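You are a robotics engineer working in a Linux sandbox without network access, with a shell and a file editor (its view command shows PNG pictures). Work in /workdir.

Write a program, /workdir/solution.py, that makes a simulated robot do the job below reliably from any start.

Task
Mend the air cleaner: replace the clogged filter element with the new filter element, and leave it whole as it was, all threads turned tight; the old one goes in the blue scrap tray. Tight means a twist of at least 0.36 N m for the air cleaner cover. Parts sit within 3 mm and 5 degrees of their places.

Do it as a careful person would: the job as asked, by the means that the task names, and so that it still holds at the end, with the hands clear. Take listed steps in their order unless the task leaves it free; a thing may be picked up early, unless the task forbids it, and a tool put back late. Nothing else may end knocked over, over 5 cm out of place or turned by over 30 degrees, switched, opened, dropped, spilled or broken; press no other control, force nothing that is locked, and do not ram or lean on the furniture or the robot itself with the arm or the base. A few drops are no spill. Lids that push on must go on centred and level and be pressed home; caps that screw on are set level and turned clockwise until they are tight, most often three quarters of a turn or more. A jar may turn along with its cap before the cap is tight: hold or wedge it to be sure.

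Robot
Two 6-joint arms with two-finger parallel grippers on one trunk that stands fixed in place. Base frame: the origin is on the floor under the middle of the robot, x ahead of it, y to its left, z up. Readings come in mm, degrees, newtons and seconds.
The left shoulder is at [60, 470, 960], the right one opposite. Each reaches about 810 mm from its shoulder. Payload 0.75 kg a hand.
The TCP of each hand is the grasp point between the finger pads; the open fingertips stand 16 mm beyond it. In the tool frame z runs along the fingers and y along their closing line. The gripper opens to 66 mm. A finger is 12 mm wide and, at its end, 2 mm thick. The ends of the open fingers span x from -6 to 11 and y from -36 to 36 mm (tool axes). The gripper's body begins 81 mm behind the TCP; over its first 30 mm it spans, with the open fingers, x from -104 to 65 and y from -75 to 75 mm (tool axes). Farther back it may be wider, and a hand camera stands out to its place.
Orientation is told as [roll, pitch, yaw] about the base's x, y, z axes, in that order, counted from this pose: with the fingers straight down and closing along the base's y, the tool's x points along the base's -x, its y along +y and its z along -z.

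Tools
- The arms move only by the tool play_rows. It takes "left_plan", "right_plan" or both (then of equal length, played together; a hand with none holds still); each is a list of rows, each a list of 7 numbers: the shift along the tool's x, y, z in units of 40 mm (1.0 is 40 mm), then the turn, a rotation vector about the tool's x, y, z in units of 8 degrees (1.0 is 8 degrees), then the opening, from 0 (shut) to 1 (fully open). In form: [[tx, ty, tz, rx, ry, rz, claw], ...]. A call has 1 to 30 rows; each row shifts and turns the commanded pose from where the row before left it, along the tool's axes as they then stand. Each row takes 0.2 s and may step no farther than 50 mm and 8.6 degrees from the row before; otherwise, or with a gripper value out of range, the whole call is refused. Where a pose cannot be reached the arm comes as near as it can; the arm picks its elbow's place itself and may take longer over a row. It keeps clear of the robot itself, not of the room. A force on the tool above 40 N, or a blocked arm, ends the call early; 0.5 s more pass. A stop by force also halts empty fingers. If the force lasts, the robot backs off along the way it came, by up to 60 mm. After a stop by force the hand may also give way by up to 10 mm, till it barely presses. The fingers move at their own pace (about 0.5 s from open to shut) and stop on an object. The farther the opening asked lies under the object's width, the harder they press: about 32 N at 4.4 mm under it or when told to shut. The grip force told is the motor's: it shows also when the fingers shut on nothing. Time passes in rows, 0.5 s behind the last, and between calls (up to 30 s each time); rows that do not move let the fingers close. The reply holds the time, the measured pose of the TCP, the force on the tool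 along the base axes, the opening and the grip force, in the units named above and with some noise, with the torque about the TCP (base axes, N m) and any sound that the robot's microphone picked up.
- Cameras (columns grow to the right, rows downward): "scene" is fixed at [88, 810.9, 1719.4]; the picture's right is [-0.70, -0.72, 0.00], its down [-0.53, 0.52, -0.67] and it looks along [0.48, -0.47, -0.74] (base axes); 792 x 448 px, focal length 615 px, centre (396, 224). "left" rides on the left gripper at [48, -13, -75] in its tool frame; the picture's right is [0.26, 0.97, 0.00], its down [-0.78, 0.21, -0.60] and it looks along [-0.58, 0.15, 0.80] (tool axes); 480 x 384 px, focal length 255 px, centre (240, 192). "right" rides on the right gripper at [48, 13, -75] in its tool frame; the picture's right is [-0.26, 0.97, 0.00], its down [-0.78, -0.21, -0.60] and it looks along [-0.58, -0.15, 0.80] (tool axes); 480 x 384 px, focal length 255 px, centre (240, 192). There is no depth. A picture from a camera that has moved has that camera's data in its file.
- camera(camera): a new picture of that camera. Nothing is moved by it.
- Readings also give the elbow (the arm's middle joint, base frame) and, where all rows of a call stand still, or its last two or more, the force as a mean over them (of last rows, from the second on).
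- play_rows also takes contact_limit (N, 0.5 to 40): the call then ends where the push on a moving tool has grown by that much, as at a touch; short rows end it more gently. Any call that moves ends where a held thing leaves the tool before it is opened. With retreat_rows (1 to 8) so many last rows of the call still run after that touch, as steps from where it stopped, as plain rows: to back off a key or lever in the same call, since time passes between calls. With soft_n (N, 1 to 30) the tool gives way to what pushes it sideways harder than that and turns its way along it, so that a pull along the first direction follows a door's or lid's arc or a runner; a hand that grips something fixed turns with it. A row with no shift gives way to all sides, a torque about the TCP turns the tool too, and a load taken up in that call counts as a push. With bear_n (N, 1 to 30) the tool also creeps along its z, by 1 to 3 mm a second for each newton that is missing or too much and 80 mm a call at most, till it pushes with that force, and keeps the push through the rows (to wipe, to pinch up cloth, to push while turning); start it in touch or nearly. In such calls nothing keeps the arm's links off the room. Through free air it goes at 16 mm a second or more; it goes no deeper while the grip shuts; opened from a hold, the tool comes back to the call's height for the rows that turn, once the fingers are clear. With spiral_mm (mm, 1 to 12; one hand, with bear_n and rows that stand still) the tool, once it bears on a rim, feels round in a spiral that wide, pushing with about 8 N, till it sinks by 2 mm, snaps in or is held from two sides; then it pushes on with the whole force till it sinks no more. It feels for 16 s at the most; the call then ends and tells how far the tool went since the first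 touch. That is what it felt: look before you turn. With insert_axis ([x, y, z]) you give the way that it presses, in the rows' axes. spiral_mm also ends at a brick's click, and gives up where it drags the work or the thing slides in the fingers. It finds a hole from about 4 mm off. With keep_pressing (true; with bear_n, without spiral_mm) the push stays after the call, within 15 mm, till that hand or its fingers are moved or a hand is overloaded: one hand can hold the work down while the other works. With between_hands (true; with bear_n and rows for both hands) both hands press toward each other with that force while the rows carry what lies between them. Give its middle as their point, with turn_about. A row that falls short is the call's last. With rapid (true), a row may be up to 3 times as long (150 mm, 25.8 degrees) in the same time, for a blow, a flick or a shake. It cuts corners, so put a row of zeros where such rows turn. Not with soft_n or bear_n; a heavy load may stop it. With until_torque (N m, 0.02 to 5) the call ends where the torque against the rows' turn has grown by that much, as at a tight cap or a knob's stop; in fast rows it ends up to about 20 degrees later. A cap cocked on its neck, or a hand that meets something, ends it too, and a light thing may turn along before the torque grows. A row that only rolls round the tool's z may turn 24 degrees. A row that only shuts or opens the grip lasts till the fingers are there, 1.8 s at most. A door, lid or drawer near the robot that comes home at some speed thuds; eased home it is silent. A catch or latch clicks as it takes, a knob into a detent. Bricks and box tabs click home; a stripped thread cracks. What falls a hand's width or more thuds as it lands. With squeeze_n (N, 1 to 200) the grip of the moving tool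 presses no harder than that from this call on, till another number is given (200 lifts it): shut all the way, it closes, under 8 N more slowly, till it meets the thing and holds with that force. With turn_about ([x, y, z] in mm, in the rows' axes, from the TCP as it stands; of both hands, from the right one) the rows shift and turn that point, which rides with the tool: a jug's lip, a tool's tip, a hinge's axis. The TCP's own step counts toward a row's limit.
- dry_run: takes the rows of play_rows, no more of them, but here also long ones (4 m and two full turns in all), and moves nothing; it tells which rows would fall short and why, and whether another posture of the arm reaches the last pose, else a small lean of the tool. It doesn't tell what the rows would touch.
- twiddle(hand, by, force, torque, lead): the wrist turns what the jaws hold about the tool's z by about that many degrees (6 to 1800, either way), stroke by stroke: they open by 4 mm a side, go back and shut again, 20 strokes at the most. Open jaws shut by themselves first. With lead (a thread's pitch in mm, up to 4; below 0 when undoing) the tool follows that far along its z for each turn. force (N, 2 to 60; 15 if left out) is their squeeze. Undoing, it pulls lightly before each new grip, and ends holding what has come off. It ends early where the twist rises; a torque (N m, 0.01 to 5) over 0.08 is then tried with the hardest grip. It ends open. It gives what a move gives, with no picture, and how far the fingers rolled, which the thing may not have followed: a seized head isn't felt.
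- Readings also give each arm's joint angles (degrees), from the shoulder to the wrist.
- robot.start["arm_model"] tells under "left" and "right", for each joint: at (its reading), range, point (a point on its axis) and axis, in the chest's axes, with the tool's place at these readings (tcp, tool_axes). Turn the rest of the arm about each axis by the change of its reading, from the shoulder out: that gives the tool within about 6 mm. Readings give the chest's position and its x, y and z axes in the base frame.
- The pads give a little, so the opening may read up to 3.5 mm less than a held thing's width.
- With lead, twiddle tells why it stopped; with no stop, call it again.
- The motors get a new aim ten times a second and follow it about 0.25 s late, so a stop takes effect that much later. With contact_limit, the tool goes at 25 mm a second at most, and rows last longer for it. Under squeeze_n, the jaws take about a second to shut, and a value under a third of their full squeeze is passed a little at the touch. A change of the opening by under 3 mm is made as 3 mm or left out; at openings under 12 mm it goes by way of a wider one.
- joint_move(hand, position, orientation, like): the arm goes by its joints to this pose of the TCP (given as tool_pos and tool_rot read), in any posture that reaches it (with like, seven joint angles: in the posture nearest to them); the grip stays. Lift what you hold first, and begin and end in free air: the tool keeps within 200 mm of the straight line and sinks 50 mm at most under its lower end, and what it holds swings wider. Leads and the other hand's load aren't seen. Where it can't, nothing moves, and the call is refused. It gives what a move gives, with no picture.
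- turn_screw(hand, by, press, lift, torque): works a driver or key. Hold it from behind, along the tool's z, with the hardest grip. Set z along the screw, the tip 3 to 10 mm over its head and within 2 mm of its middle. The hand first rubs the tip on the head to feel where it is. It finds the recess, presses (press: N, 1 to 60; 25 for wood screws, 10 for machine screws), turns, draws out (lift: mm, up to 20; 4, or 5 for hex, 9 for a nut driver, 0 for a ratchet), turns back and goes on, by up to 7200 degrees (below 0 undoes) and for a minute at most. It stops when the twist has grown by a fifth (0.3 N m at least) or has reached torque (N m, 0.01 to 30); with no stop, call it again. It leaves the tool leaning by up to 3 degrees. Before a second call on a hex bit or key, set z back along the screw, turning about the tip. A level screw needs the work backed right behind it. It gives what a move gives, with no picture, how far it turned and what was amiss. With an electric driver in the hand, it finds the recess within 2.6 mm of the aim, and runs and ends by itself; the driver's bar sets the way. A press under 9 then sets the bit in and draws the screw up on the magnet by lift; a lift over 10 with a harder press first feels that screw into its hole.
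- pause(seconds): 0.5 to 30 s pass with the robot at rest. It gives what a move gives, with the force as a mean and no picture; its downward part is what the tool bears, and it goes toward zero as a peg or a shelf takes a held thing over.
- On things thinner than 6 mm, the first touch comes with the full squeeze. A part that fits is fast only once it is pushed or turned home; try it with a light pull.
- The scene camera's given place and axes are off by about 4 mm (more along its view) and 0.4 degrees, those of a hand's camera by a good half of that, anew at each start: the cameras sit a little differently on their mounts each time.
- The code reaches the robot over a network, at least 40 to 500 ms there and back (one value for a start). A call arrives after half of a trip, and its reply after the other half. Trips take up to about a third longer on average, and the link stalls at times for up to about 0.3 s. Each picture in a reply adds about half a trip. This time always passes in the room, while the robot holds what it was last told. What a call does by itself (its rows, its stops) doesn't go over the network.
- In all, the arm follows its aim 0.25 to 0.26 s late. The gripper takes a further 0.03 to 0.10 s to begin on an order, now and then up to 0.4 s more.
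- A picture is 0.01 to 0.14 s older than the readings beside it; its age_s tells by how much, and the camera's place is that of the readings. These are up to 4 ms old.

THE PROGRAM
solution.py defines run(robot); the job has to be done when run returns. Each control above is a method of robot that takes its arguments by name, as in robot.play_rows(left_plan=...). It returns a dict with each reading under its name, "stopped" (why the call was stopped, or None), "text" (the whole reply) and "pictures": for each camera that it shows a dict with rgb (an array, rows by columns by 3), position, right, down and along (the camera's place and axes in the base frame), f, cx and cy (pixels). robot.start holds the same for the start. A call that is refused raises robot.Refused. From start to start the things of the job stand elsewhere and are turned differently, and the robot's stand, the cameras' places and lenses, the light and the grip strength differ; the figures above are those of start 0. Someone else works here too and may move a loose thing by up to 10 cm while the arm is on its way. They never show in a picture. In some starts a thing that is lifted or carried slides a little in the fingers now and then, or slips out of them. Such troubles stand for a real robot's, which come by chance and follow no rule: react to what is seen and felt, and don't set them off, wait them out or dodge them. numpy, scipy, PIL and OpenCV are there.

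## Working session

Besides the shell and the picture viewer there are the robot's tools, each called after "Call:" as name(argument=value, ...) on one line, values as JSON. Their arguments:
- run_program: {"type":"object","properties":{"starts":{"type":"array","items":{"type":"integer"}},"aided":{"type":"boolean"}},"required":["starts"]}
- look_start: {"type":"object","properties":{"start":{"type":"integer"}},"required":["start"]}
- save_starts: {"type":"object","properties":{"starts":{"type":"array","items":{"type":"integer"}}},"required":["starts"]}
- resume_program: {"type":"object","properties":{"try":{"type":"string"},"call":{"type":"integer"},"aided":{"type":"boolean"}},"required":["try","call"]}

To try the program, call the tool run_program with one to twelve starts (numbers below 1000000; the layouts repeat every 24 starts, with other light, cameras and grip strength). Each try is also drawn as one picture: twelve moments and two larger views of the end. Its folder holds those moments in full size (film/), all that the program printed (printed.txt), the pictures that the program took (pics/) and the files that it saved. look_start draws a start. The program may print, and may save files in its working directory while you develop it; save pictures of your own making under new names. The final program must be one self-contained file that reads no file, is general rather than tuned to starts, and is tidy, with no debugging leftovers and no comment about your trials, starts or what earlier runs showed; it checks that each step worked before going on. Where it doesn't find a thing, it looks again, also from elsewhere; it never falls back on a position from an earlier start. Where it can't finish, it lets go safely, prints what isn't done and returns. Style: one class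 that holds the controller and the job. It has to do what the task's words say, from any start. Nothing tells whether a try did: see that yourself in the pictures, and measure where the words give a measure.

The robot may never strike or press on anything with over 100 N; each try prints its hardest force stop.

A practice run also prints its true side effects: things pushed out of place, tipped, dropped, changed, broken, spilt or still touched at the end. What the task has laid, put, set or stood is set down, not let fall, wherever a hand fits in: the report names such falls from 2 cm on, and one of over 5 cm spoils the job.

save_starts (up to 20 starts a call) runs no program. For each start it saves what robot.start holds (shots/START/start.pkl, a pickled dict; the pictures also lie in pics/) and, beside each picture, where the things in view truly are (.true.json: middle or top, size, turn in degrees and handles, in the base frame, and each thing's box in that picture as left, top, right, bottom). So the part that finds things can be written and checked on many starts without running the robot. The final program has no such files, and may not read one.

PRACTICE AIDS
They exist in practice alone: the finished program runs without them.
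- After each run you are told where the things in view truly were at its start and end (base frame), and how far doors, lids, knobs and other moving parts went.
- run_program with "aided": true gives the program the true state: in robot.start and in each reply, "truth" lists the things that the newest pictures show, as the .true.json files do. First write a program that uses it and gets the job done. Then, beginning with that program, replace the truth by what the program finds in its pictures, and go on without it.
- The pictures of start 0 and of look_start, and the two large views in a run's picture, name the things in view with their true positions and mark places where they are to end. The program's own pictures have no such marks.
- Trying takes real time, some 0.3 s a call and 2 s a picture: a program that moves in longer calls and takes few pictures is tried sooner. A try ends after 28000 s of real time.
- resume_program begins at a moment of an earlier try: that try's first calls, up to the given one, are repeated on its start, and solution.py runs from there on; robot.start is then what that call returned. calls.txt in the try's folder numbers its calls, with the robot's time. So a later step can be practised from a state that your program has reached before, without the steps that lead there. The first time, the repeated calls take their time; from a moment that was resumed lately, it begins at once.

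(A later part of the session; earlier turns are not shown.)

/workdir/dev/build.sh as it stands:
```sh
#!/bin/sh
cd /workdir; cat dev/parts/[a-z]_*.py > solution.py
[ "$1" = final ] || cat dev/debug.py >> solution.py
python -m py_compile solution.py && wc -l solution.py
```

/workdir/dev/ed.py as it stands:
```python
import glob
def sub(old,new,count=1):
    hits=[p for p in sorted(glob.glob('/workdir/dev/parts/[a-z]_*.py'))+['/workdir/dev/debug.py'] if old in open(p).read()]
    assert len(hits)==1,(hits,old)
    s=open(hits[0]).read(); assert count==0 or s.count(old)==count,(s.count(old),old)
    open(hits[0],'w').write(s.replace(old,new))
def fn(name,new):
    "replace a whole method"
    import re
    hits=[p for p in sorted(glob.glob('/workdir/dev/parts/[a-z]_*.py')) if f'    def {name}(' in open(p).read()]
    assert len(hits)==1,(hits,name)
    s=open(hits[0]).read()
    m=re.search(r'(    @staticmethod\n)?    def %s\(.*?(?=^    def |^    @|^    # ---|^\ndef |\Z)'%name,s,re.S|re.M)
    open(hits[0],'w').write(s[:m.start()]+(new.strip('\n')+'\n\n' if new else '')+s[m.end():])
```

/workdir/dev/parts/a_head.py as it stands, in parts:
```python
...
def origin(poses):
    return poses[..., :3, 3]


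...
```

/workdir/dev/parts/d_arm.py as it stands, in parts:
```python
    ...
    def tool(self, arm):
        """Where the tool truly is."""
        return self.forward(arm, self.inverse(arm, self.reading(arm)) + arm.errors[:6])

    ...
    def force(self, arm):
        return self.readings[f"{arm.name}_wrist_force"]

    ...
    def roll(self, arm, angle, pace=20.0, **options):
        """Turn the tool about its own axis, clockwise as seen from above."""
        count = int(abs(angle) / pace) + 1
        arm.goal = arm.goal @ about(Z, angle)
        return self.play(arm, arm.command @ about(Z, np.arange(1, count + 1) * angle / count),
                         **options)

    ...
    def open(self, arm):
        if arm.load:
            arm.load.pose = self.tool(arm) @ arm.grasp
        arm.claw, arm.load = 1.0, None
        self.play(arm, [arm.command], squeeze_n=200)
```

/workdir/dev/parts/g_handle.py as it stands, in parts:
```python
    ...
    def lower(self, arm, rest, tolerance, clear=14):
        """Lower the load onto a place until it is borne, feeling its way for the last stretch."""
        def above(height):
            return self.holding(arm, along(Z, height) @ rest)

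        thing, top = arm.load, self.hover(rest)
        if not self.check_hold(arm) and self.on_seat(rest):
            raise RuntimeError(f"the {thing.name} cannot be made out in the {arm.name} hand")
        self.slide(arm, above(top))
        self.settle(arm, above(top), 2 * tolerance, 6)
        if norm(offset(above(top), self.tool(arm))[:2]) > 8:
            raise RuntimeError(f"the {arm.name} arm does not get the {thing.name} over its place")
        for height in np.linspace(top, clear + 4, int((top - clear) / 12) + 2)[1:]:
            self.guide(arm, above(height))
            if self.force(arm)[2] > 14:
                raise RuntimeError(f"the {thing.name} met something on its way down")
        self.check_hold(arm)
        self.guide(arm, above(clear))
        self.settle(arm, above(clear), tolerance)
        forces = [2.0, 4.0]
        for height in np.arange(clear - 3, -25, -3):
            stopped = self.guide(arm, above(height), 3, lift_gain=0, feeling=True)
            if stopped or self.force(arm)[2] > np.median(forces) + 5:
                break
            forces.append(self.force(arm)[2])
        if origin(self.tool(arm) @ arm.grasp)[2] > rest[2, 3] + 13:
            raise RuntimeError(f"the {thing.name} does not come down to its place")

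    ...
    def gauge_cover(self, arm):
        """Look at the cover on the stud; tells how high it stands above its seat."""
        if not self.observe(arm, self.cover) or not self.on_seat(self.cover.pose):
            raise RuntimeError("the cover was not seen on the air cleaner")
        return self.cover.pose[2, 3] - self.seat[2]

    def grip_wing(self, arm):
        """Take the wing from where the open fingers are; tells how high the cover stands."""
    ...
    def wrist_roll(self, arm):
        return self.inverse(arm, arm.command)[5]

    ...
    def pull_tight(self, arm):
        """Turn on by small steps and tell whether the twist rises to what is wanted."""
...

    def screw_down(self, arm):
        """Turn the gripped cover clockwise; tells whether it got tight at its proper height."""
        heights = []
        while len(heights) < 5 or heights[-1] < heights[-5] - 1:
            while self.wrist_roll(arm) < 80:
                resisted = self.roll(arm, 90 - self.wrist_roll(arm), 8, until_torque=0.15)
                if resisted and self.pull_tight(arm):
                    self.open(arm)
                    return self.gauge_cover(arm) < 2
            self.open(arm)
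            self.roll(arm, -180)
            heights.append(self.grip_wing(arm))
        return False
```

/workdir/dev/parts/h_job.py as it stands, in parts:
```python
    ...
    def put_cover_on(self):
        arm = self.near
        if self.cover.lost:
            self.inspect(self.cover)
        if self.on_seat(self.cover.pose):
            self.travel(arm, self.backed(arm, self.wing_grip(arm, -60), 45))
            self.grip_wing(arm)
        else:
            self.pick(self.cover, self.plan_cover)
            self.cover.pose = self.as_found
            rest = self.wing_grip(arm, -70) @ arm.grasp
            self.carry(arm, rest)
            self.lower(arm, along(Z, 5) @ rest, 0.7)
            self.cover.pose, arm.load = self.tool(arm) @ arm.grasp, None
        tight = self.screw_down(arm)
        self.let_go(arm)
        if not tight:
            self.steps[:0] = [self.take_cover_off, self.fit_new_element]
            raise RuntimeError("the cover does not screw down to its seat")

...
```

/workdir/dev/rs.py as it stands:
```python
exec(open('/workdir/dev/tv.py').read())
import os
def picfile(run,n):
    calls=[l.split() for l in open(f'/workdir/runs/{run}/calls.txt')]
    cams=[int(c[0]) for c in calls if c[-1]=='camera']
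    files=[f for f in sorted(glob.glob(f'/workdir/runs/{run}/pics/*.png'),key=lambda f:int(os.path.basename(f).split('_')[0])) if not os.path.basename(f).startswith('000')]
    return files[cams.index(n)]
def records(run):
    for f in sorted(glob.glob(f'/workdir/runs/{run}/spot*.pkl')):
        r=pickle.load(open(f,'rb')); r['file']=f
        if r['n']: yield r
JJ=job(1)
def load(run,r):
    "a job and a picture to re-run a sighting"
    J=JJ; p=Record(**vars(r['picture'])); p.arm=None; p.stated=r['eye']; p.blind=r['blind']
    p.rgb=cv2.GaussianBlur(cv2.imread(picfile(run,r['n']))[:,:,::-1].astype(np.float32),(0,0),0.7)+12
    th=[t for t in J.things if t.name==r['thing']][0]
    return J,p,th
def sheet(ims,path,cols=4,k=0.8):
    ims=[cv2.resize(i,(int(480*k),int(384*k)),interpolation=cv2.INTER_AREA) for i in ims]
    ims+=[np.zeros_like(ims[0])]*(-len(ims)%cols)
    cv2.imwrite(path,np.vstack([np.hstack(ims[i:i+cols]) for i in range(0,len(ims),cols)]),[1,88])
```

```bash
cd /workdir/dev; cat > /tmp/e3.py <<'EOF'
from ed import *
fn('screw_down','''
    def screw_down(self, arm):
        """Turn the gripped cover clockwise, half a turn at a time; tells whether it got tight."""
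        for stroke in range(18):
            while self.wrist_roll(arm) < 80:
                resisted = self.roll(arm, 90 - self.wrist_roll(arm), 8, until_torque=0.15)
                if resisted and self.pull_tight(arm):
                    return True
            self.open(arm)
            self.roll(arm, -180)
            if self.grip_wing(arm) > 3.5 and stroke > 7:
                break
        return False
''')
sub('''        if not tight:
''','''        if not tight or self.gauge_cover(arm) > 2:
''')
sub('''            if stopped or self.force(arm)[2] > np.median(forces) + 5:
                break
            forces.append(self.force(arm)[2])
        if origin(self.tool(arm) @ arm.grasp)[2] > rest[2, 3] + 13:
''','''            gap = origin(self.tool(arm) @ arm.grasp)[2] - rest[2, 3]
            if stopped or self.force(arm)[2] > np.median(forces) + (5 if gap < 4 else 10):
                break
            forces.append(self.force(arm)[2])
        if gap > 13:
''')
EOF
PYTHONPATH=. python /tmp/e3.py; ./build.sh; cd ../runs; for r in 017_* 018_*; do echo "$r $(grep TOUCH $r/out.txt | tr '\n' ' ' | sed 's/TOUCH//g')"; done; grep -h -B2 -A1 LAG 018_start49/out.txt 018_start53/out.txt | cut -c1-200
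```

```text
1331 solution.py
017_start24  -0.6  -0.5  -2.1  -0.6  -0.9 
017_start25  -2.1  -0.6  -0.4  -0.8 
017_start28  -2.7  -1.0  -1.0  -0.9 
017_start29  -1.1  -0.2  -0.2  -0.9 
017_start31  -2.4  0.7  -0.2  -0.7 
017_start32  -2.7  -1.1  -1.7  -0.7 
017_start33  -4.2  -2.3  0.0  -1.2 
017_start35  -5.0  -3.3  0.2  -0.9 
017_start37  -4.7  -1.3  -0.9  -0.7 
017_start38  -3.1  -1.4  -0.7  -0.9 
017_start39  -4.2  -1.9  -0.7  -0.5 
017_start42  -1.6  -0.2  0.7  -1.2 
018_start43  -2.6  -3.0  -2.6  -0.9 
018_start44  -2.2  -0.6  -0.6  -0.8 
018_start45  -4.2  -1.6  -0.3  1.6  -4.5  -0.9  -4.7  -1.0 
018_start46  -4.4  -1.9  0.0  9.8 
018_start47  -4.5  -2.4  0.3  -1.1 
018_start48  -2.2  -1.2  -1.4  -2.0  -0.6 
018_start49  -2.1  -1.3  -0.4  -1.1 
018_start50  -2.2  -1.2  -1.5  -0.3 
018_start51  -3.8  -1.9  -0.2  -1.2 
018_start53  -1.5  0.2  -0.4  -0.7 
018_start54  -1.9  0.2  0.6  -0.4 
018_start55  -1.1  -0.3  -0.1  -1.0 
  97 l comes_free/unscrew/take_cover_off t180 [-0.3 -0.  98.4] err [ -0.3  -0.  -15.5   0.6   0.5   0.2] trim [ 0.8 -0.5  4.6] j7 -92 F [5.9, -9.7, -5.6] Tz -0.06 w 11.1 33.7
  98 l comes_free/unscrew/take_cover_off t181 [-0.3 -0.1 98.5] err [ -0.3  -0.1 -19.4   0.5   0.5   0.3] trim [ 1.  -0.4  4.6] j7 -92 F [8.5, -15.0, -4.8] Tz -0.03 w 11.1 33.3
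LAG [ 1.5 -0.2 28.7 -2.7 -2.  -0. ] rows 1 joints [55.8, 37.0, 0.0, 55.7, -1.2, 84.6, 90.7] "dth: 66.0\nright_finger_force: 0.1\nright_joint angles: [-18.2, -21.7, 0.0, 102.6, 0.5, 98.1, -2.8]\nright_
     [-55.7  44.7  44.3   1.4  84.4 -90.6]
  99 l comes_free/unscrew/take_cover_off t182 [-0.3 -0.1 98.5] err [ -0.3  -0.1 -23.4   0.6   0.3   0.2] trim [ 1.3 -0.3  4.6] j7 -92 F [14.5, -22.4, -2.9] Tz -0.02 w 11.1 32.9
LAG [ 2.  -0.3 32.6 -3.1 -2.1 -0. ] rows 1 joints [55.8, 37.0, 0.0, 55.8, -1.3, 84.6, 90.7] "0\nright_finger_force: 0.1\nright_joint angles: [-18.2, -21.7, 0.0, 102.6, 0.5, 98.1, -2.8]\nright_elbow: [
  100 l comes_free/unscrew/take_cover_off t183 [-0.6  0.1 98.6] err [ -0.6   0.1 -27.3   0.7   0.2   0.1] trim [ 1.5 -0.3  4.6] j7 -92 F [-0.7, 0.0, -21.0] Tz 0.01 w 11.1 33.0
--
  280 r settle/let_go/set_down/fit_new_eleme t373 [-1.5 -3.9 41.9] err [ -0.4  -2.9 -11.2  -0.8   0.2   0. ] trim [0.5 0.6 7.1] j7 -2 F [-0.6, -1.1, -2.5] Tz -0.03 w 66.0 0.2
  281 r settle/let_go/set_down/fit_new_eleme t374 [-1.6 -3.5 49.4] err [-0.6 -2.5 -3.7 -0.9  0.4 -0.1] trim [ 0.8  2.6 15. ] j7 -2 F [-2.7, -4.1, -2.8] Tz 0.04 w 66.0 0.1
LAG [ 0.6  4.5 28.7  2.7 -1.5 -0.1] rows 4 joints [58.6, 42.6, 0.0, 53.8, 1.0, 69.7, -2.9] "er_width: 66.0\nright_finger_force: 0.0\nright_joint angles: [58.6, 42.6, 0.0, 53.8, 1.0, 69.7, -2.9]\nright
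     [58.7 37.4 42.4  1.1 68.4 -2.7]
```

```bash
cd /workdir/runs; grep -n -B4 "^STEP" 018_start53/out.txt 018_start47/out.txt 018_start45/out.txt 017_start31/out.txt | grep -B3 "held thing" | cut -c1-200;  grep -A14 "held thing" 018_start53/out.txt | cut -c1-200
```

```text
018_start53/out.txt-245-  224 r lift/pick/fit_new_element t312 [ -53.9 -241.8  -34.1] err [-0.2  0.2 -1.1  0.  -0.1 -0.1] trim [3.9 1.5 4.9] j7 -4 F [0.1, -1.1, -7.2] Tz -0.07 w 57.3 13.2
018_start53/out.txt-246-  225 r lift/pick/fit_new_element t313 [ -53.7 -242.2  -27.3] err [-0.  -0.1 -1.4 -0.1 -0.  -0.1] trim [4.  1.3 4.9] j7 -4 F [0.3, 0.5, -7.8] Tz 0.01 w 57.3 12.1
018_start53/out.txt-247-  226 r lift/pick/fit_new_element t314 [ -53.8 -242.2  -19.4] err [-0.2 -0.2 -0.7  0.1 -0.2  0.6] trim [4.  1.4 4.9] j7 -5 F [0.5, 1.5, -6.6] Tz 0.08 w 57.9 0.0
018_start53/out.txt-248-  227 r travel/carry/fit_new_element t316 [ -51.9 -239.1  -15.6] err [-0. -0. -0.  0.  0.  0.] trim [0. 0. 0.] j7 -4 F [0.9, 1.2, 0.2] Tz 0.01 w 17.7 0.0 stopped in row 1 (righ
--
018_start47/out.txt-281-  257 l lift/pick/put_cover_on t364 [ -7.1 438.5 -27.7] err [-3.2  0.2 -8.7 -0.   0.9  0.4] trim [-5.4  4.  -2.1] j7 1 F [3.5, 1.0, -5.1] Tz 0.08 w 11.0 32.8
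018_start47/out.txt-282-  258 l lift/pick/put_cover_on t365 [ -8.9 438.6 -16.3] err [-5.   0.4 -4.5  0.   1.   0.2] trim [-3.2  3.9  4. ] j7 1 F [-0.3, -0.1, -7.8] Tz 0.09 w 11.0 32.9
018_start47/out.txt-283-  259 l lift/pick/put_cover_on t366 [ -4.  438.9  -5.2] err [-0.1  0.7 -0.5  0.2  0.2 -0. ] trim [0.3 3.6 7.1] j7 1 F [-0.5, 0.0, -6.1] Tz 0.06 w 12.0 0.0
018_start47/out.txt-284-  260 l lift/pick/put_cover_on t367 [ -3.5 438.4  -2.3] err [-0. -0. -0.  0.  0. -0.] trim [0. 0. 0.] j7 1 F [1.7, 0.1, 0.1] Tz 0.05 w 0.0 25.4 stopped in row 1 (left hand): th
--
018_start45/out.txt-460-  428 l lift/take_cover_off t766 [ -1.3   1.1 103.8] err [ -0.5   0.1 -16.    1.2   0.9   0.2] trim [-0.5  0.4 -2.7] j7 -92 F [-2.2, 2.9, -5.7] Tz 0.02 w 11.1 32.6
018_start45/out.txt-461-  429 l lift/take_cover_off t767 [ -2.3   1.7 122. ] err [-0.5 -0.5 -9.7  0.7  0.7  0.2] trim [-0.2  0.3  8.5] j7 -92 F [4.9, -6.0, -2.8] Tz 0.02 w 11.1 33.2
018_start45/out.txt-462-  430 l lift/take_cover_off t769 [ -1.9   1.5 147.4] err [ 0.7 -1.6  3.7 -0.2  0.  -0.1] trim [ 0.2  0.7 15.3] j7 -92 F [-3.6, 3.7, -5.3] Tz -0.01 w 12.2 0.1
018_start45/out.txt-463-  431 l lift/take_cover_off t770 [ -1.8   1.4 144.6] err [-0. -0. -0. -0. -0. -0.] trim [0. 0. 0.] j7 -92 F [9.8, -11.9, 5.3] Tz -0.03 w 0.0 25.8 stopped in row 1 (left hand): 
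--
017_start31/out.txt-158-  141 l lift/pick/scrap_old_element t216 [ 0.1  0.6 78.2] err [ 0.5  0.2 -1.3  0.4  0.2  0.4] trim [ 1.8 -3.5 12. ] j7 -155 F [0.5, -0.3, -6.5] Tz 0.06 w 56.2 12.6
017_start31/out.txt-159-  142 l lift/pick/scrap_old_element t217 [-0.8 -1.  89.7] err [-0.3 -1.4 -1.7 -0.   0.  -0.3] trim [ 1.4 -3.7 12. ] j7 -155 F [-0.1, 0.1, -6.8] Tz 0.06 w 56.2 12.7
017_start31/out.txt-160-  143 l lift/pick/scrap_old_element t218 [ -0.3  -0.6 102.1] err [ 0.1 -0.9 -1.3 -0.   0.2 -0.3] trim [ 1.7 -2.7 12. ] j7 -156 F [0.2, 0.0, -5.6] Tz 0.01 w 56.2 13.1
017_start31/out.txt-161-  144 l lift/pick/scrap_old_element t219 [  0.2   0.6 116. ] err [-0. -0. -0. -0. -0.  0.] trim [0. 0. 0.] j7 -158 F [-3.2, 2.6, -1.5] Tz 0.08 w 36.8 0.0 stopped in row 2 (left
  227 r travel/carry/fit_new_element t316 [ -51.9 -239.1  -15.6] err [-0. -0. -0.  0.  0.  0.] trim [0. 0. 0.] j7 -4 F [0.9, 1.2, 0.2] Tz 0.01 w 17.7 0.0 stopped in row 1 (right hand): the held thing 
STEP fit_new_element
  228 r open/let_go/recover/recover t317 [ -51.9 -239.1  -15.6] err [ 0.  -0.   0.  -0.1 -0.1  0.2] trim [0. 0. 0.] j7 -4 F [0.1, 1.3, -0.3] Tz 0.05 w 66.0 0.1
  229 r settle/let_go/recover/recover t318 [ -53.7 -241.2  -11.6] err [-1.9 -2.2 -6.  -0.5  0.4  0.2] trim [-0.  0.  0.] j7 -5 F [3.0, 1.3, -5.8] Tz -0.02 w 66.0 0.1
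  230 r slide/let_go/recover/recover t320 [ -55.6 -243.4    5.9] err [-1.  -1.2 -4.  -0.6  0.6 -0. ] trim [1.3 1.5 4.2] j7 -4 F [1.3, 0.3, -6.8] Tz -0.06 w 66.0 0.0
  231 r slide/let_go/recover/recover t321 [ -57.4 -245.3   25. ] err [-0.   0.  -0.3 -0.2  0.2 -0.1] trim [2.  2.4 7. ] j7 -4 F [0.0, 0.7, -7.1] Tz -0.04 w 66.0 0.0
  232 r slide/let_go/recover/recover t322 [ -60.3 -248.1   40.2] err [-0.1  0.4 -0.6  0.1  0.1 -0.1] trim [2.  2.3 7. ] j7 -4 F [1.5, 0.1, -5.3] Tz -0.03 w 66.0 0.0
ANCHOR 233
  234 r travel/look_at/inspect/fit_new_eleme t325 [ -87.9 -276.    39.1] err [-0.5 -0.8 -6.5 -0.7  1.  -0. ] trim [0. 0. 0.] j7 -0 F [6.8, 5.6, -1.4] Tz -0.03 w 66.0 0.0
SEE 235 new element [ -50.4 -243.5 -114.9] top [ -50.6 -243.5  -52.9] tilt [-0.2 -0. ] yaw -0 m 0.97 s 0.97 n 114 y 0.69 sd [ 0.3  0.3  0.7  1.  11.4  9.7]
PLAN new element right cost 10.4 lean 15 from [ -50.6 -243.5 -114.9] to [ 0.  0. -2.]
  236 r travel/approach/pick/fit_new_element t326 [ -68.9 -264.5    8.5] err [-3.6 -4.6 -4.7 -0.7  0.6  0.1] trim [0. 0. 0.] j7 -5 F [-5.3, -4.2, 1.3] Tz 0.03 w 66.0 0.0
SEE 237 new element [ -50.2 -243.6 -115.1] top [ -50.4 -243.8  -53.1] tilt [-0.2 -0.2] yaw 0 m 0.99 s 0.99 n 115 y 0.67 sd [ 0.3  0.2  0.5  0.9 11.5  9.6]
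  238 r slide/approach/pick/fit_new_element t328 [ -64.7 -260.2    0.4] err [-1.4 -2.4 -1.4 -0.7  0.6 -0. ] trim [2.5 3.2 3.3] j7 -5 F [-4.8, -5.1, 2.1] Tz 0.09 w 66.0 0.1
  239 r slide/approach/pick/fit_new_element t329 [ -60.  -255.1   -9.7] err [ 1.2  0.5 -0.2  0.2 -0.   0. ] trim [3.5 5.  3.3] j7 -6 F [-2.2, -2.5, 2.1] Tz 0.01 w 66.0 0.1
```

Call:
run_program(starts=[56,57,58,59,60,61,62,63,64,65,66,69])

```text
start 56: the program ran to its end; ended at 1209 s after 616 calls; force stops 0; side effects: none; picture: runs/019_start56/film.png
truly, at the start (base frame, mm): new filter element middle [358.0, -148.0, 771.0], turned -43.0 degrees; air cleaner cover middle [370.0, 40.0, 900.0], turned -90.0 degrees; intake scrap top [389.0, 248.0, 744.0], turned -60.0 degrees; blue scrap tray middle [389.0, 248.0, 755.0], turned -60.0 degrees
truly, at the end (base frame, mm): new filter element middle [369.0, 40.0, 883.0], turned -37.0 degrees; air cleaner cover middle [269.0, 450.0, 781.0], turned 85.0 degrees; clogged filter element middle [388.0, 247.0, 775.0], turned -136.0 degrees; intake scrap top [389.0, 248.0, 744.0], turned -60.0 degrees
Setback: the cover slipped out of the left hand.
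Setback: the cover is nowhere to be seen.
Setback: the cover is nowhere to be seen.
Setback: the cover is nowhere to be seen.
Setback: the cover is nowhere to be seen.
Setback: the cover is nowhere to be seen.
Setback: the cover is nowhere to be seen.
Setback: the cover is nowhere to be seen.
Setback: the cover is nowhere to be seen.
Setback: the cover is nowhere to be seen.
Not done: put cover on, scrap old element

start 57: the program ran to its end; ended at 576 s after 383 calls; force stops 0; side effects: none; picture: runs/019_start57/film.png
truly, at the start (base frame, mm): new filter element middle [276.0, -174.0, 771.0], turned 22.0 degrees; air cleaner cover middle [370.0, 40.0, 900.0], turned -90.0 degrees; intake scrap top [383.0, 253.0, 744.0], turned -52.0 degrees; blue scrap tray middle [383.0, 253.0, 755.0], turned -52.0 degrees
truly, at the end (base frame, mm): air cleaner cover middle [370.0, 40.0, 900.0], turned 88.0 degrees; clogged filter element middle [382.0, 251.0, 775.0], turned -136.0 degrees; intake scrap top [383.0, 253.0, 744.0], turned -52.0 degrees
Done: the new element is in, the cover tight, the old element in the tray.

start 58: the program ran to its end; ended at 475 s after 336 calls; force stops 0; side effects: none; picture: runs/019_start58/film.png
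truly, at the start (base frame, mm): new filter element middle [373.0, -243.0, 771.0], turned 169.0 degrees; air cleaner cover middle [370.0, -10.0, 900.0], turned -90.0 degrees; intake scrap top [375.0, 172.0, 744.0], turned -85.0 degrees; blue scrap tray middle [375.0, 172.0, 755.0], turned -85.0 degrees
truly, at the end (base frame, mm): air cleaner cover middle [370.0, -10.0, 900.0], turned -93.0 degrees; clogged filter element middle [375.0, 170.0, 775.0], turned -80.0 degrees; intake scrap top [375.0, 172.0, 744.0], turned -85.0 degrees
Done: the new element is in, the cover tight, the old element in the tray.

start 59: the program ran to its end; ended at 499 s after 368 calls; force stops 0; side effects: none; picture: runs/019_start59/film.png
truly, at the start (base frame, mm): new filter element middle [409.0, -143.0, 771.0], turned 45.0 degrees; air cleaner cover middle [370.0, 40.0, 900.0], turned -90.0 degrees; intake scrap top [383.0, 236.0, 744.0], turned -118.0 degrees; blue scrap tray middle [383.0, 236.0, 755.0], turned -118.0 degrees
truly, at the end (base frame, mm): air cleaner cover middle [370.0, 40.0, 900.0], turned 87.0 degrees; clogged filter element middle [382.0, 236.0, 775.0], turned 54.0 degrees; intake scrap top [383.0, 236.0, 744.0], turned -118.0 degrees
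Done: the new element is in, the cover tight, the old element in the tray.

start 60: the program ran to its end; ended at 505 s after 390 calls; force stops 0; side effects: none; picture: runs/019_start60/film.png
truly, at the start (base frame, mm): new filter element middle [320.0, -164.0, 771.0], turned -167.0 degrees; air cleaner cover middle [370.0, 40.0, 900.0], turned -90.0 degrees; intake scrap top [457.0, 166.0, 744.0], turned -115.0 degrees; blue scrap tray middle [457.0, 166.0, 755.0], turned -115.0 degrees
truly, at the end (base frame, mm): air cleaner cover middle [370.0, 40.0, 900.0], turned 86.0 degrees; clogged filter element middle [460.0, 163.0, 775.0], turned -7.0 degrees; intake scrap top [457.0, 166.0, 744.0], turned -115.0 degrees
Setback: the cover slipped out of the left hand.
Done: the new element is in, the cover tight, the old element in the tray.

start 61: the program ran to its end; ended at 584 s after 387 calls; force stops 0; side effects: none; picture: runs/019_start61/film.png
truly, at the start (base frame, mm): new filter element middle [393.0, -170.0, 771.0], turned -32.0 degrees; air cleaner cover middle [370.0, 140.0, 900.0], turned -90.0 degrees; intake scrap top [330.0, 339.0, 744.0], turned -98.0 degrees; blue scrap tray middle [330.0, 339.0, 755.0], turned -98.0 degrees; air cleaner leaflet middle [648.0, 448.0, 873.0], turned -106.0 degrees
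truly, at the end (base frame, mm): air cleaner cover middle [370.0, 140.0, 900.0], turned 86.0 degrees; clogged filter element middle [330.0, 339.0, 775.0], turned -126.0 degrees; intake scrap top [330.0, 339.0, 744.0], turned -98.0 degrees; blue scrap tray middle [330.0, 339.0, 755.0], turned -98.0 degrees
Setback: the new element slipped out of the right hand.
Done: the new element is in, the cover tight, the old element in the tray.

start 62: the program ran to its end; ended at 544 s after 400 calls; force stops 1, the hardest at 40 N; side effects: none; picture: runs/019_start62/film.png
truly, at the start (base frame, mm): new filter element middle [481.0, -295.0, 771.0], turned -92.0 degrees; air cleaner cover middle [420.0, 40.0, 900.0], turned -90.0 degrees; intake scrap top [411.0, 164.0, 744.0], turned -97.0 degrees; blue scrap tray middle [411.0, 164.0, 755.0], turned -97.0 degrees
truly, at the end (base frame, mm): air cleaner cover middle [420.0, 40.0, 900.0], turned 87.0 degrees; clogged filter element middle [412.0, 164.0, 775.0], turned -87.0 degrees; intake scrap top [411.0, 164.0, 744.0], turned -97.0 degrees
Setback: the new element slipped out of the right hand.
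Done: the new element is in, the cover tight, the old element in the tray.

start 63: the program ran to its end; ended at 545 s after 372 calls; force stops 0; side effects: none; picture: runs/019_start63/film.png
truly, at the start (base frame, mm): new filter element middle [321.0, -202.0, 771.0], turned -87.0 degrees; air cleaner cover middle [370.0, 40.0, 900.0], turned -90.0 degrees; intake scrap top [455.0, 179.0, 744.0], turned -53.0 degrees; blue scrap tray middle [455.0, 179.0, 755.0], turned -53.0 degrees
truly, at the end (base frame, mm): air cleaner cover middle [370.0, 40.0, 900.0], turned 86.0 degrees; clogged filter element middle [455.0, 177.0, 775.0], turned -67.0 degrees; intake scrap top [455.0, 179.0, 744.0], turned -53.0 degrees
Done: the new element is in, the cover tight, the old element in the tray.

start 64: the program ran to its end; ended at 544 s after 371 calls; force stops 0; side effects: none; picture: runs/019_start64/film.png
truly, at the start (base frame, mm): new filter element middle [429.0, -142.0, 771.0], turned -25.0 degrees; air cleaner cover middle [370.0, -10.0, 900.0], turned -90.0 degrees; intake scrap top [403.0, 185.0, 744.0], turned -116.0 degrees; blue scrap tray middle [403.0, 185.0, 755.0], turned -116.0 degrees
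truly, at the end (base frame, mm): air cleaner cover middle [370.0, -10.0, 900.0], turned -94.0 degrees; clogged filter element middle [405.0, 185.0, 775.0], turned -67.0 degrees; intake scrap top [403.0, 185.0, 744.0], turned -116.0 degrees
Done: the new element is in, the cover tight, the old element in the tray.

start 65: the program ran to its end; ended at 549 s after 358 calls; force stops 0; side effects: none; picture: runs/019_start65/film.png
truly, at the start (base frame, mm): new filter element middle [446.0, -31.0, 771.0], turned -149.0 degrees; air cleaner cover middle [420.0, 90.0, 900.0], turned -90.0 degrees; intake scrap top [393.0, 302.0, 744.0], turned -94.0 degrees; blue scrap tray middle [393.0, 302.0, 755.0], turned -94.0 degrees
truly, at the end (base frame, mm): air cleaner cover middle [420.0, 90.0, 900.0], turned 88.0 degrees; clogged filter element middle [393.0, 303.0, 775.0], turned -125.0 degrees; intake scrap top [393.0, 302.0, 744.0], turned -94.0 degrees; blue scrap tray middle [393.0, 302.0, 755.0], turned -94.0 degrees
Done: the new element is in, the cover tight, the old element in the tray.

start 66: the program ran to its end; ended at 516 s after 371 calls; force stops 0; side effects: none; picture: runs/019_start66/film.png
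truly, at the start (base frame, mm): new filter element middle [425.0, -124.0, 771.0], turned -33.0 degrees; air cleaner cover middle [370.0, 40.0, 900.0], turned -90.0 degrees; intake scrap top [356.0, 314.0, 744.0], turned -96.0 degrees; blue scrap tray middle [356.0, 314.0, 755.0], turned -96.0 degrees; air cleaner leaflet middle [567.0, 419.0, 873.0], turned -92.0 degrees
truly, at the end (base frame, mm): air cleaner cover middle [370.0, 40.0, 900.0], turned 87.0 degrees; clogged filter element middle [360.0, 315.0, 775.0], turned 43.0 degrees; intake scrap top [356.0, 314.0, 744.0], turned -96.0 degrees; air cleaner leaflet middle [567.0, 419.0, 873.0], turned -92.0 degrees; blue scrap tray middle [356.0, 314.0, 755.0], turned -96.0 degrees
Done: the new element is in, the cover tight, the old element in the tray.

start 69: the program ran to its end; ended at 532 s after 400 calls; force stops 0; side effects: none; picture: runs/019_start69/film.png
truly, at the start (base frame, mm): new filter element middle [419.0, -215.0, 771.0], turned 26.0 degrees; air cleaner cover middle [420.0, 40.0, 900.0], turned -90.0 degrees; intake scrap top [381.0, 212.0, 744.0], turned -78.0 degrees; blue scrap tray middle [381.0, 212.0, 755.0], turned -78.0 degrees
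truly, at the end (base frame, mm): air cleaner cover middle [420.0, 40.0, 900.0], turned 87.0 degrees; clogged filter element middle [383.0, 211.0, 775.0], turned -114.0 degrees; intake scrap top [381.0, 212.0, 744.0], turned -78.0 degrees
Setback: the clogged element slipped out of the left hand.
Done: the new element is in, the cover tight, the old element in the tray.
```

View /workdir/runs/019_start56/film.png

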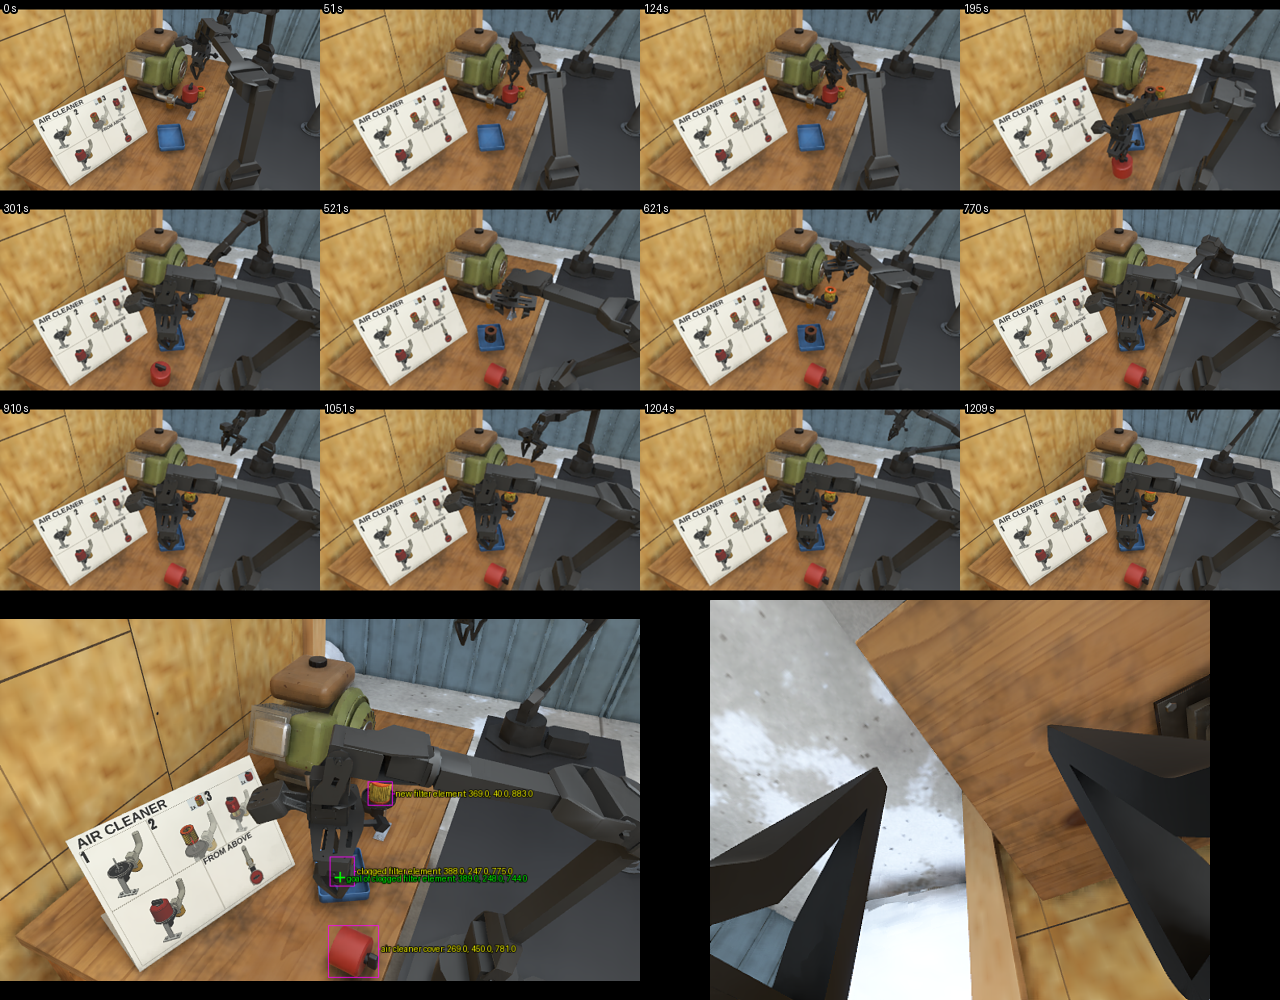

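```bash
cd /workdir/runs; grep -B22 -A14 "held thing" 019_start56/out.txt | cut -c1-200; echo; grep -B6 -A8 "stopped.*force" 019_start62/out.txt | cut -c1-230
```

```text
  252 r travel/approach/pick/put_cover_on t355 [ -78.9 -577.8  255.3] err [ 2.9 -0.1 -1.3  1.1  0.1  0.2] trim [0. 0. 0.] j7 -1 F [6.4, -1.6, 3.2] Tz 0.0 w 66.0 0.1
  253 l travel/approach/pick/put_cover_on t357 [-23.  421.5  61.8] err [-1.  -0.7  1.2 -1.  -0.4  0.1] trim [0. 0. 0.] j7 -1 F [0.9, 0.4, 2.5] Tz 0.0 w 66.0 0.0
SEE 254 cover [ -22.4  421.6 -115.9] top [-21.9 422.  -49.9] tilt [0.4 0.3] yaw 0 m 0.95 s 0.95 n 86 y 0.00 sd [0.5 0.6 0.8 0.7 0.6 0.5]
  255 l slide/approach/pick/put_cover_on t359 [-21.2 421.3  50.5] err [ 0.7 -0.8  1.6 -0.3 -0.4 -0.1] trim [0.7 0.5 0. ] j7 -2 F [0.8, 1.1, 3.7] Tz 0.03 w 66.0 0.0
  256 l slide/approach/pick/put_cover_on t360 [-21.9 420.6  38.1] err [ 0.  -1.5  0.8  0.1  0.1 -0.2] trim [0.2 1.1 0. ] j7 -2 F [1.2, -0.2, 3.2] Tz 0.02 w 66.0 0.0
  257 l slide/approach/pick/put_cover_on t361 [-21.  420.6  27.4] err [ 0.9 -1.4  1.8 -0.2  0.1  0. ] trim [0.2 2.1 0. ] j7 -2 F [0.1, 0.0, 3.0] Tz -0.08 w 66.0 0.1
  258 l settle/approach/pick/put_cover_on t362 [-21.1 421.4  26.6] err [ 0.8 -0.6  0.9 -0.1  0.1 -0.1] trim [-0.5  3.1  0. ] j7 -2 F [1.0, -0.7, 3.2] Tz 0.04 w 66.0 0.0
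SEE 259 cover [ -21.9  421.8 -116.1] top [-21.5 422.1 -50.1] tilt [0.4 0.2] yaw 0 m 0.95 s 0.95 n 86 y 0.00 sd [0.4 0.5 0.6 0.6 0.5 0.4]
  260 l slide/approach/pick/put_cover_on t363 [-21.7 422.1  18.7] err [ 0.2  0.1  1.4 -0.   0.2 -0. ] trim [-1.   3.5  0. ] j7 -2 F [0.5, 0.2, 4.3] Tz 0.07 w 66.0 0.1
  261 l slide/approach/pick/put_cover_on t364 [-21.7 422.3  10.5] err [ 0.1  0.3  1.6  0.  -0.1  0.4] trim [-1.1  3.4  0. ] j7 -3 F [1.3, 1.1, 3.6] Tz -0.02 w 66.0 0.1
  262 l slide/approach/pick/put_cover_on t365 [-20.9 422.    2.5] err [ 0.8 -0.   2.   0.1 -0.2  0.3] trim [-1.2  3.2  0. ] j7 -3 F [1.6, 1.1, 4.3] Tz 0.05 w 66.0 0.1
  263 l slide/approach/pick/put_cover_on t366 [-22.  422.1  -7.6] err [-0.4  0.   0.3  0.1 -0.2 -0.1] trim [-1.8  3.2 -1.4] j7 -2 F [0.7, -0.2, 3.7] Tz -0.01 w 66.0 0.2
  264 l slide/approach/pick/put_cover_on t368 [-21.2 422.  -15.1] err [ 0.3 -0.1  1.2  0.1 -0.2 -0. ] trim [-1.5  3.2 -1.4] j7 -2 F [1.1, 0.0, 3.9] Tz -0.04 w 66.0 0.1
  265 l slide/approach/pick/put_cover_on t369 [-21.5 422.  -23.6] err [ 0.  -0.1  1.   0.1 -0.2 -0.1] trim [-1.7  3.3 -1.4] j7 -2 F [1.1, -0.2, 3.4] Tz -0.07 w 66.0 0.1
  266 l shut/pick/put_cover_on t370 [-22.  421.2 -24.7] err [-0.5 -0.8 -0.1 -0.2  0.1 -0.1] trim [-1.7  3.3 -1.4] j7 -2 F [-1.0, 0.1, 2.2] Tz -0.03 w 11.2 33.3
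  267 l lift/pick/put_cover_on t371 [-26.  421.6 -24.5] err [-4.6 -0.5 -7.  -0.2  1.2 -0.1] trim [-1.4  3.9 -1.4] j7 -2 F [0.9, -0.6, -6.4] Tz 0.01 w 11.2 32.7
  268 l lift/pick/put_cover_on t372 [-24.  422.7 -13.3] err [-2.5  0.7 -3.   0.2  0.8  0.1] trim [1.8 4.2 3.5] j7 -2 F [0.0, -0.3, -6.9] Tz 0.05 w 11.2 32.9
  269 l lift/pick/put_cover_on t373 [-22.  422.8  -5. ] err [-0.5  0.8 -1.8  0.2  0.3 -0. ] trim [3.6 3.7 5.6] j7 -2 F [1.0, 0.2, -6.6] Tz -0.02 w 11.2 33.0
  270 l lift/pick/put_cover_on t374 [-21.4 422.3   2.8] err [ 0.1  0.2 -1.2  0.1  0.4 -0. ] trim [3.9 3.2 5.6] j7 -2 F [0.4, 0.6, -6.1] Tz -0.03 w 11.2 33.3
  271 l lift/pick/put_cover_on t375 [-21.4 422.1   9.6] err [ 0.1  0.  -1.5  0.  -0.2 -0. ] trim [3.8 3.  5.6] j7 -2 F [1.3, -0.6, -6.7] Tz -0.01 w 11.2 32.7
  272 l lift/pick/put_cover_on t376 [-22.  422.1  16.1] err [-0.5  0.  -2.1 -0.  -0.1 -0. ] trim [3.7 3.  5.6] j7 -2 F [0.4, -0.3, -7.2] Tz 0.0 w 11.2 32.7
  273 l lift/pick/put_cover_on t377 [-20.7 422.3  24.9] err [ 0.7  0.3 -0.5 -0.1 -0.2  0.1] trim [4.1 3.  7.1] j7 -2 F [0.3, 0.2, -6.1] Tz 0.07 w 11.2 33.0
  274 l travel/carry/put_cover_on t379 [  5.4 387.   84.6] err [-0. -0. -0. -0. -0.  0.] trim [0. 0. 0.] j7 -17 F [4.0, -0.3, 1.6] Tz 0.05 w 0.0 25.3 stopped in row 4 (left hand): the held thing left 
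STEP put_cover_on
  275 l open/let_go/recover/recover t380 [  5.4 386.6  84.6] err [-0.  -0.4 -0.  -0.1 -0.   0. ] trim [0. 0. 0.] j7 -17 F [-0.3, 0.2, -0.5] Tz 0.02 w 65.6 0.1
  276 l settle/let_go/recover/recover t381 [  2.5 387.   89.1] err [-2.9 -0.  -5.5  0.1  1.  -0. ] trim [0.  0.3 0. ] j7 -17 F [1.0, -0.6, -4.7] Tz 0.04 w 65.6 0.0
  277 l settle/let_go/recover/recover t382 [  5.2 386.8  93.2] err [-0.3 -0.2 -1.4  0.1  0.5 -0.1] trim [2.  0.3 3.9] j7 -17 F [1.3, -0.7, -4.0] Tz 0.04 w 65.6 0.2
  278 l slide/let_go/recover/recover t384 [  4.9 387.4 107.9] err [-0.3  0.1 -2.7  0.1  0.1 -0.2] trim [2.2 0.4 3.9] j7 -17 F [1.7, -0.3, -5.0] Tz 0.03 w 65.6 0.0
  279 l slide/let_go/recover/recover t385 [  6.  387.5 126.1] err [ 0.9  0.  -0.5  0.1  0.1 -0. ] trim [2.4 0.3 5.8] j7 -17 F [0.9, 0.4, -4.8] Tz 0.01 w 65.6 0.1
  280 l slide/let_go/recover/recover t386 [  5.5 388.1 141.8] err [ 0.5  0.4 -0.8  0.2  0.1  0. ] trim [1.8 0.3 5.8] j7 -17 F [1.0, -0.4, -4.1] Tz 0.0 w 65.6 0.0
ANCHOR 281
  282 l travel/look_at/inspect/put_cover_on t389 [-55.9 395.8  61.8] err [-1.5  1.3 -2.9  0.2  1.2  0.3] trim [0. 0. 0.] j7 -0 F [5.3, -0.2, 0.9] Tz 0.06 w 65.6 0.1
SEE 283 cover none
SEE 283 cover none
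  284 l travel/look_at/inspect/put_cover_on t392 [-81.6 502.2 249.7] err [ 0.2 -0.2 -6.9 -0.3  1.3  0. ] trim [0. 0. 0.] j7 -0 F [0.2, -0.1, -4.3] Tz 0.01 w 65.6 0.1
  286 r travel/look_at/inspect/put_cover_on t400 [-64.  189.9  22.1] err [ 0.   1.5  7.6 -0.1 -0.  -0.1] trim [0. 0. 0.] j7 1 F [0.8, -0.9, 2.6] Tz -0.03 w 66.0 0.1
SEE 287 cover none

  94 l slide/grip_wing/unscrew/take_cover_o t160 [ 0.  -0.7 97.4] err [ 0.  -0.7  1.3 -0.   0.1  0.1] trim [-1.1  0.2  4. ] j7 90 F [8.7, -9.2, 4.3] Tz 0.0 w 66.0 0.0
  95 l shut/grip_wing/unscrew/take_cover_of t161 [-0.1 -0.6 96.3] err [-0.1 -0.6  0.1  0.1  0.1 -0.1] trim [-1.1  0.2  4. ] j7 91 F [8.4, -8.9, 3.0] Tz 0.0 w 11.2 23.1
  96 l roll/unscrew/take_cover_off t164 [ 0.6  0.1 96.8] err [ 0.6  0.1  0.7 -0.1 -0.1 -1.1] trim [-1.1  0.2  4. ] j7 -90 F [12.5, -13.5, 8.0] Tz -0.03 w 11.2 23.2
  97 l comes_free/unscrew/take_cover_off t165 [ 0.4  0.2 96.8] err [ 1.3 -0.8 -5.3  0.2  0.2 -0.3] trim [-1.5  0.1  4. ] j7 -91 F [15.5, -17.1, 3.6] Tz -0.09 w 11.2 22.9
  98 l comes_free/unscrew/take_cover_off t166 [ 0.3  0.3 96.8] err [ 1.5 -1.1 -9.3  0.4  0.4  0.2] trim [-2.4  0.7  4. ] j7 -91 F [16.8, -19.5, -1.0] Tz -0.05 w 11.2 22.9
  99 l comes_free/unscrew/take_cover_off t167 [ 0.2  0.6 96.8] err [  1.7  -1.3 -13.3   0.    0.1   0.3] trim [-3.5  1.5  4. ] j7 -91 F [15.9, -18.3, -7.8] Tz -0.02 w 11.2 23.0
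  100 l comes_free/unscrew/take_cover_off t168 [ 0.2  0.7 96.7] err [-0. -0. -0.  0. -0. -0.] trim [0. 0. 0.] j7 -91 F [-0.4, -0.3, -0.1] Tz -0.04 w 11.4 22.7 stopped in row 1 (left hand): the force on the tool passed its limit at
  101 l comes_free/unscrew/take_cover_off t168 [ 0.6 -0.1 96.9] err [ 0.6 -0.1  0.8 -0.2 -0.1  0.2] trim [0. 0. 0.] j7 -91 F [-10.9, 12.0, -1.9] Tz 0.01 w 11.2 23.1
  102 l open/unscrew/take_cover_off t170 [ 0.4  0.4 97.9] err [ 0.4  0.4  1.8 -0.1 -0.   0.1] trim [0. 0. 0.] j7 -91 F [4.7, -5.0, 2.9] Tz 0.02 w 66.0 0.2
  103 l roll/unscrew/take_cover_off t172 [ 0.3  0.9 97.6] err [0.3 0.9 1.5 0.1 0.  0.6] trim [0. 0. 0.] j7 89 F [4.7, -3.9, 2.2] Tz -0.01 w 66.0 0.0
SEE 104 cover [-0.5 -0.5  4. ] top [ 0.1 -0.3 70. ] tilt [0.5 0.3] yaw 41 m 0.97 s 0.79 n 76 y 0.00 sd [0.3 0.3 0.4 0.4 0.3 0.3]
  105 l slide/grip_wing/unscrew/take_cover_o t173 [-0.1  1.  95.9] err [-0.1  1.  -0.9  0.3  0.1 -0.2] trim [-0.2 -0.6  0. ] j7 89 F [-8.3, 9.6, -4.5] Tz 0.01 w 66.0 0.1
  106 l shut/grip_wing/unscrew/take_cover_of t174 [ 0.6  0.  96. ] err [ 0.6  0.  -0.8  0.  -0.1 -0.2] trim [-0.2 -0.6  0. ] j7 89 F [-6.5, 7.0, 0.1] Tz 0.01 w 11.2 23.6
  107 l roll/unscrew/take_cover_off t177 [-0.8 -0.4 96.2] err [-0.8 -0.4 -0.6 -0.   0.1 -0.8] trim [-0.2 -0.6  0. ] j7 -90 F [4.9, -5.4, 1.4] Tz -0.04 w 11.2 23.1
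  108 l comes_free/unscrew/take_cover_off t178 [-0.8 -0.3 96. ] err [ 0.  -1.3 -6.8  0.4  0.5 -0.2] trim [ 0.3 -0.3  0. ] j7 -91 F [15.3, -16.0, 3.8] Tz -0.05 w 11.2 22.7
```

```bash
cd /workdir/runs/019_start56; ls pics | sed -n 1,200p | tr '\n' ' ' | cut -c1-1200; echo; cat ../../dev/t3.py; cat ../../dev/tp.py; sed -n 278,284p calls.txt | cut -c1-150
```

```text
000_left.json 000_left.png 000_right.json 000_right.png 000_scene.json 000_scene.png 004_right.json 004_right.png 007_right.json 007_right.png 009_right.json 009_right.png 012_right.json 012_right.png 016_right.json 016_right.png 019_right.json 019_right.png 023_left.json 023_left.png 026_left.json 026_left.png 028_left.json 028_left.png 031_left.json 031_left.png 035_left.json 035_left.png 038_left.json 038_left.png 042_right.json 042_right.png 046_left.json 046_left.png 059_left.json 059_left.png 066_left.json 066_left.png 078_left.json 078_left.png 090_left.json 090_left.png 097_left.json 097_left.png 106_left.json 106_left.png 114_left.json 114_left.png 125_left.json 125_left.png 143_left.json 143_left.png 149_left.json 149_left.png 168_left.json 168_left.png 170_left.json 170_left.png 174_left.json 174_left.png 192_left.json 192_left.png 193_left.json 193_left.png 198_left.json 198_left.png 227_left.json 227_left.png 231_right.json 231_right.png 238_right.json 238_right.png 255_right.json 255_right.png 265_right.json 265_right.png 289_right.json 289_right.png 293_left.json 293_left.png 298_left.json 298_left.png 323_left.json 323_left.png 328_right.json 328_right.png 329_scene

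exec(open('/workdir/dev/rs.py').read())
ims=[]
for a in sys.argv[1:]:
    run,ns=a.split(':'); R=list(records(run))
    for n in map(int,ns.split(',')):
        rs=[r for r in R if r['n']==n]; good=[r for r in rs if r['seen'] is not None]
        if not rs:
            im=cv2.imread(picfile(run,n))
        else:
            r=(good or rs)[0]; J,p,th=load(run,r)
            im=draw(J,p,[(th,r['seen'])] if good else [])
        cv2.putText(im,f"{run[4:]} {n}",(5,20),0,.7,(0,255,255),2); ims.append(im)
sheet(ims,'/workdir/dev/a.jpg',min(3,len(ims)) if len(ims)!=4 else 2,1.0)
exec(open('/workdir/dev/tv.py').read())
for n in range(int(sys.argv[1]),int(sys.argv[2])):
    J=job(n); T=truth(n); t=time.time()
    J.seat=T['cover']; J.new.pose=pose(T['new']); J.tray.pose=pose(T['tray']); J.cover.pose=pose(J.seat)
    J.near,far=sorted(J.arms,key=lambda a:norm(a.shoulder-J.seat))
    
    J.old.pose=pose(J.seat-Z); J.near.load=J.cover; J.near.grasp=inv(along(Z, WING_GRIP) @ DOWN)
    out=[]; J.carry=lambda a,r:out.append(r); J.set_down=lambda *a:None
    J.put_aside(J.near); J.near.load=None; J.cover.pose=out[0]
    p=J.plan_scrapping(); J.old.pose=p.rest
    q=J.plan_fitting(); q2=J.plan_relay(J.new,J.plan_fitting); J.new.pose=q.rest
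    c=J.plan_cover()
    f=lambda p:'%s c%.0f l%.0f'%(p.arm.name[0],p.cost,np.degrees(np.arcsin(-p.grasp[0, 2])))
    print(n,J.near.name[0],J.seat[:2],'park',origin(out[0])[:2],'old',f(p),'| new',T['new'][:2],f(q),'| relay',f(q2),origin(q2.rest)[:2],'| cover',f(c),'%.1fs'%(time.time()-t),flush=True)
278 383.5 s play_rows
279 384.8 s play_rows
280 386.1 s play_rows
281 387.0 s joint_move
282 388.8 s play_rows
283 388.9 s camera
284 391.6 s play_rows
```

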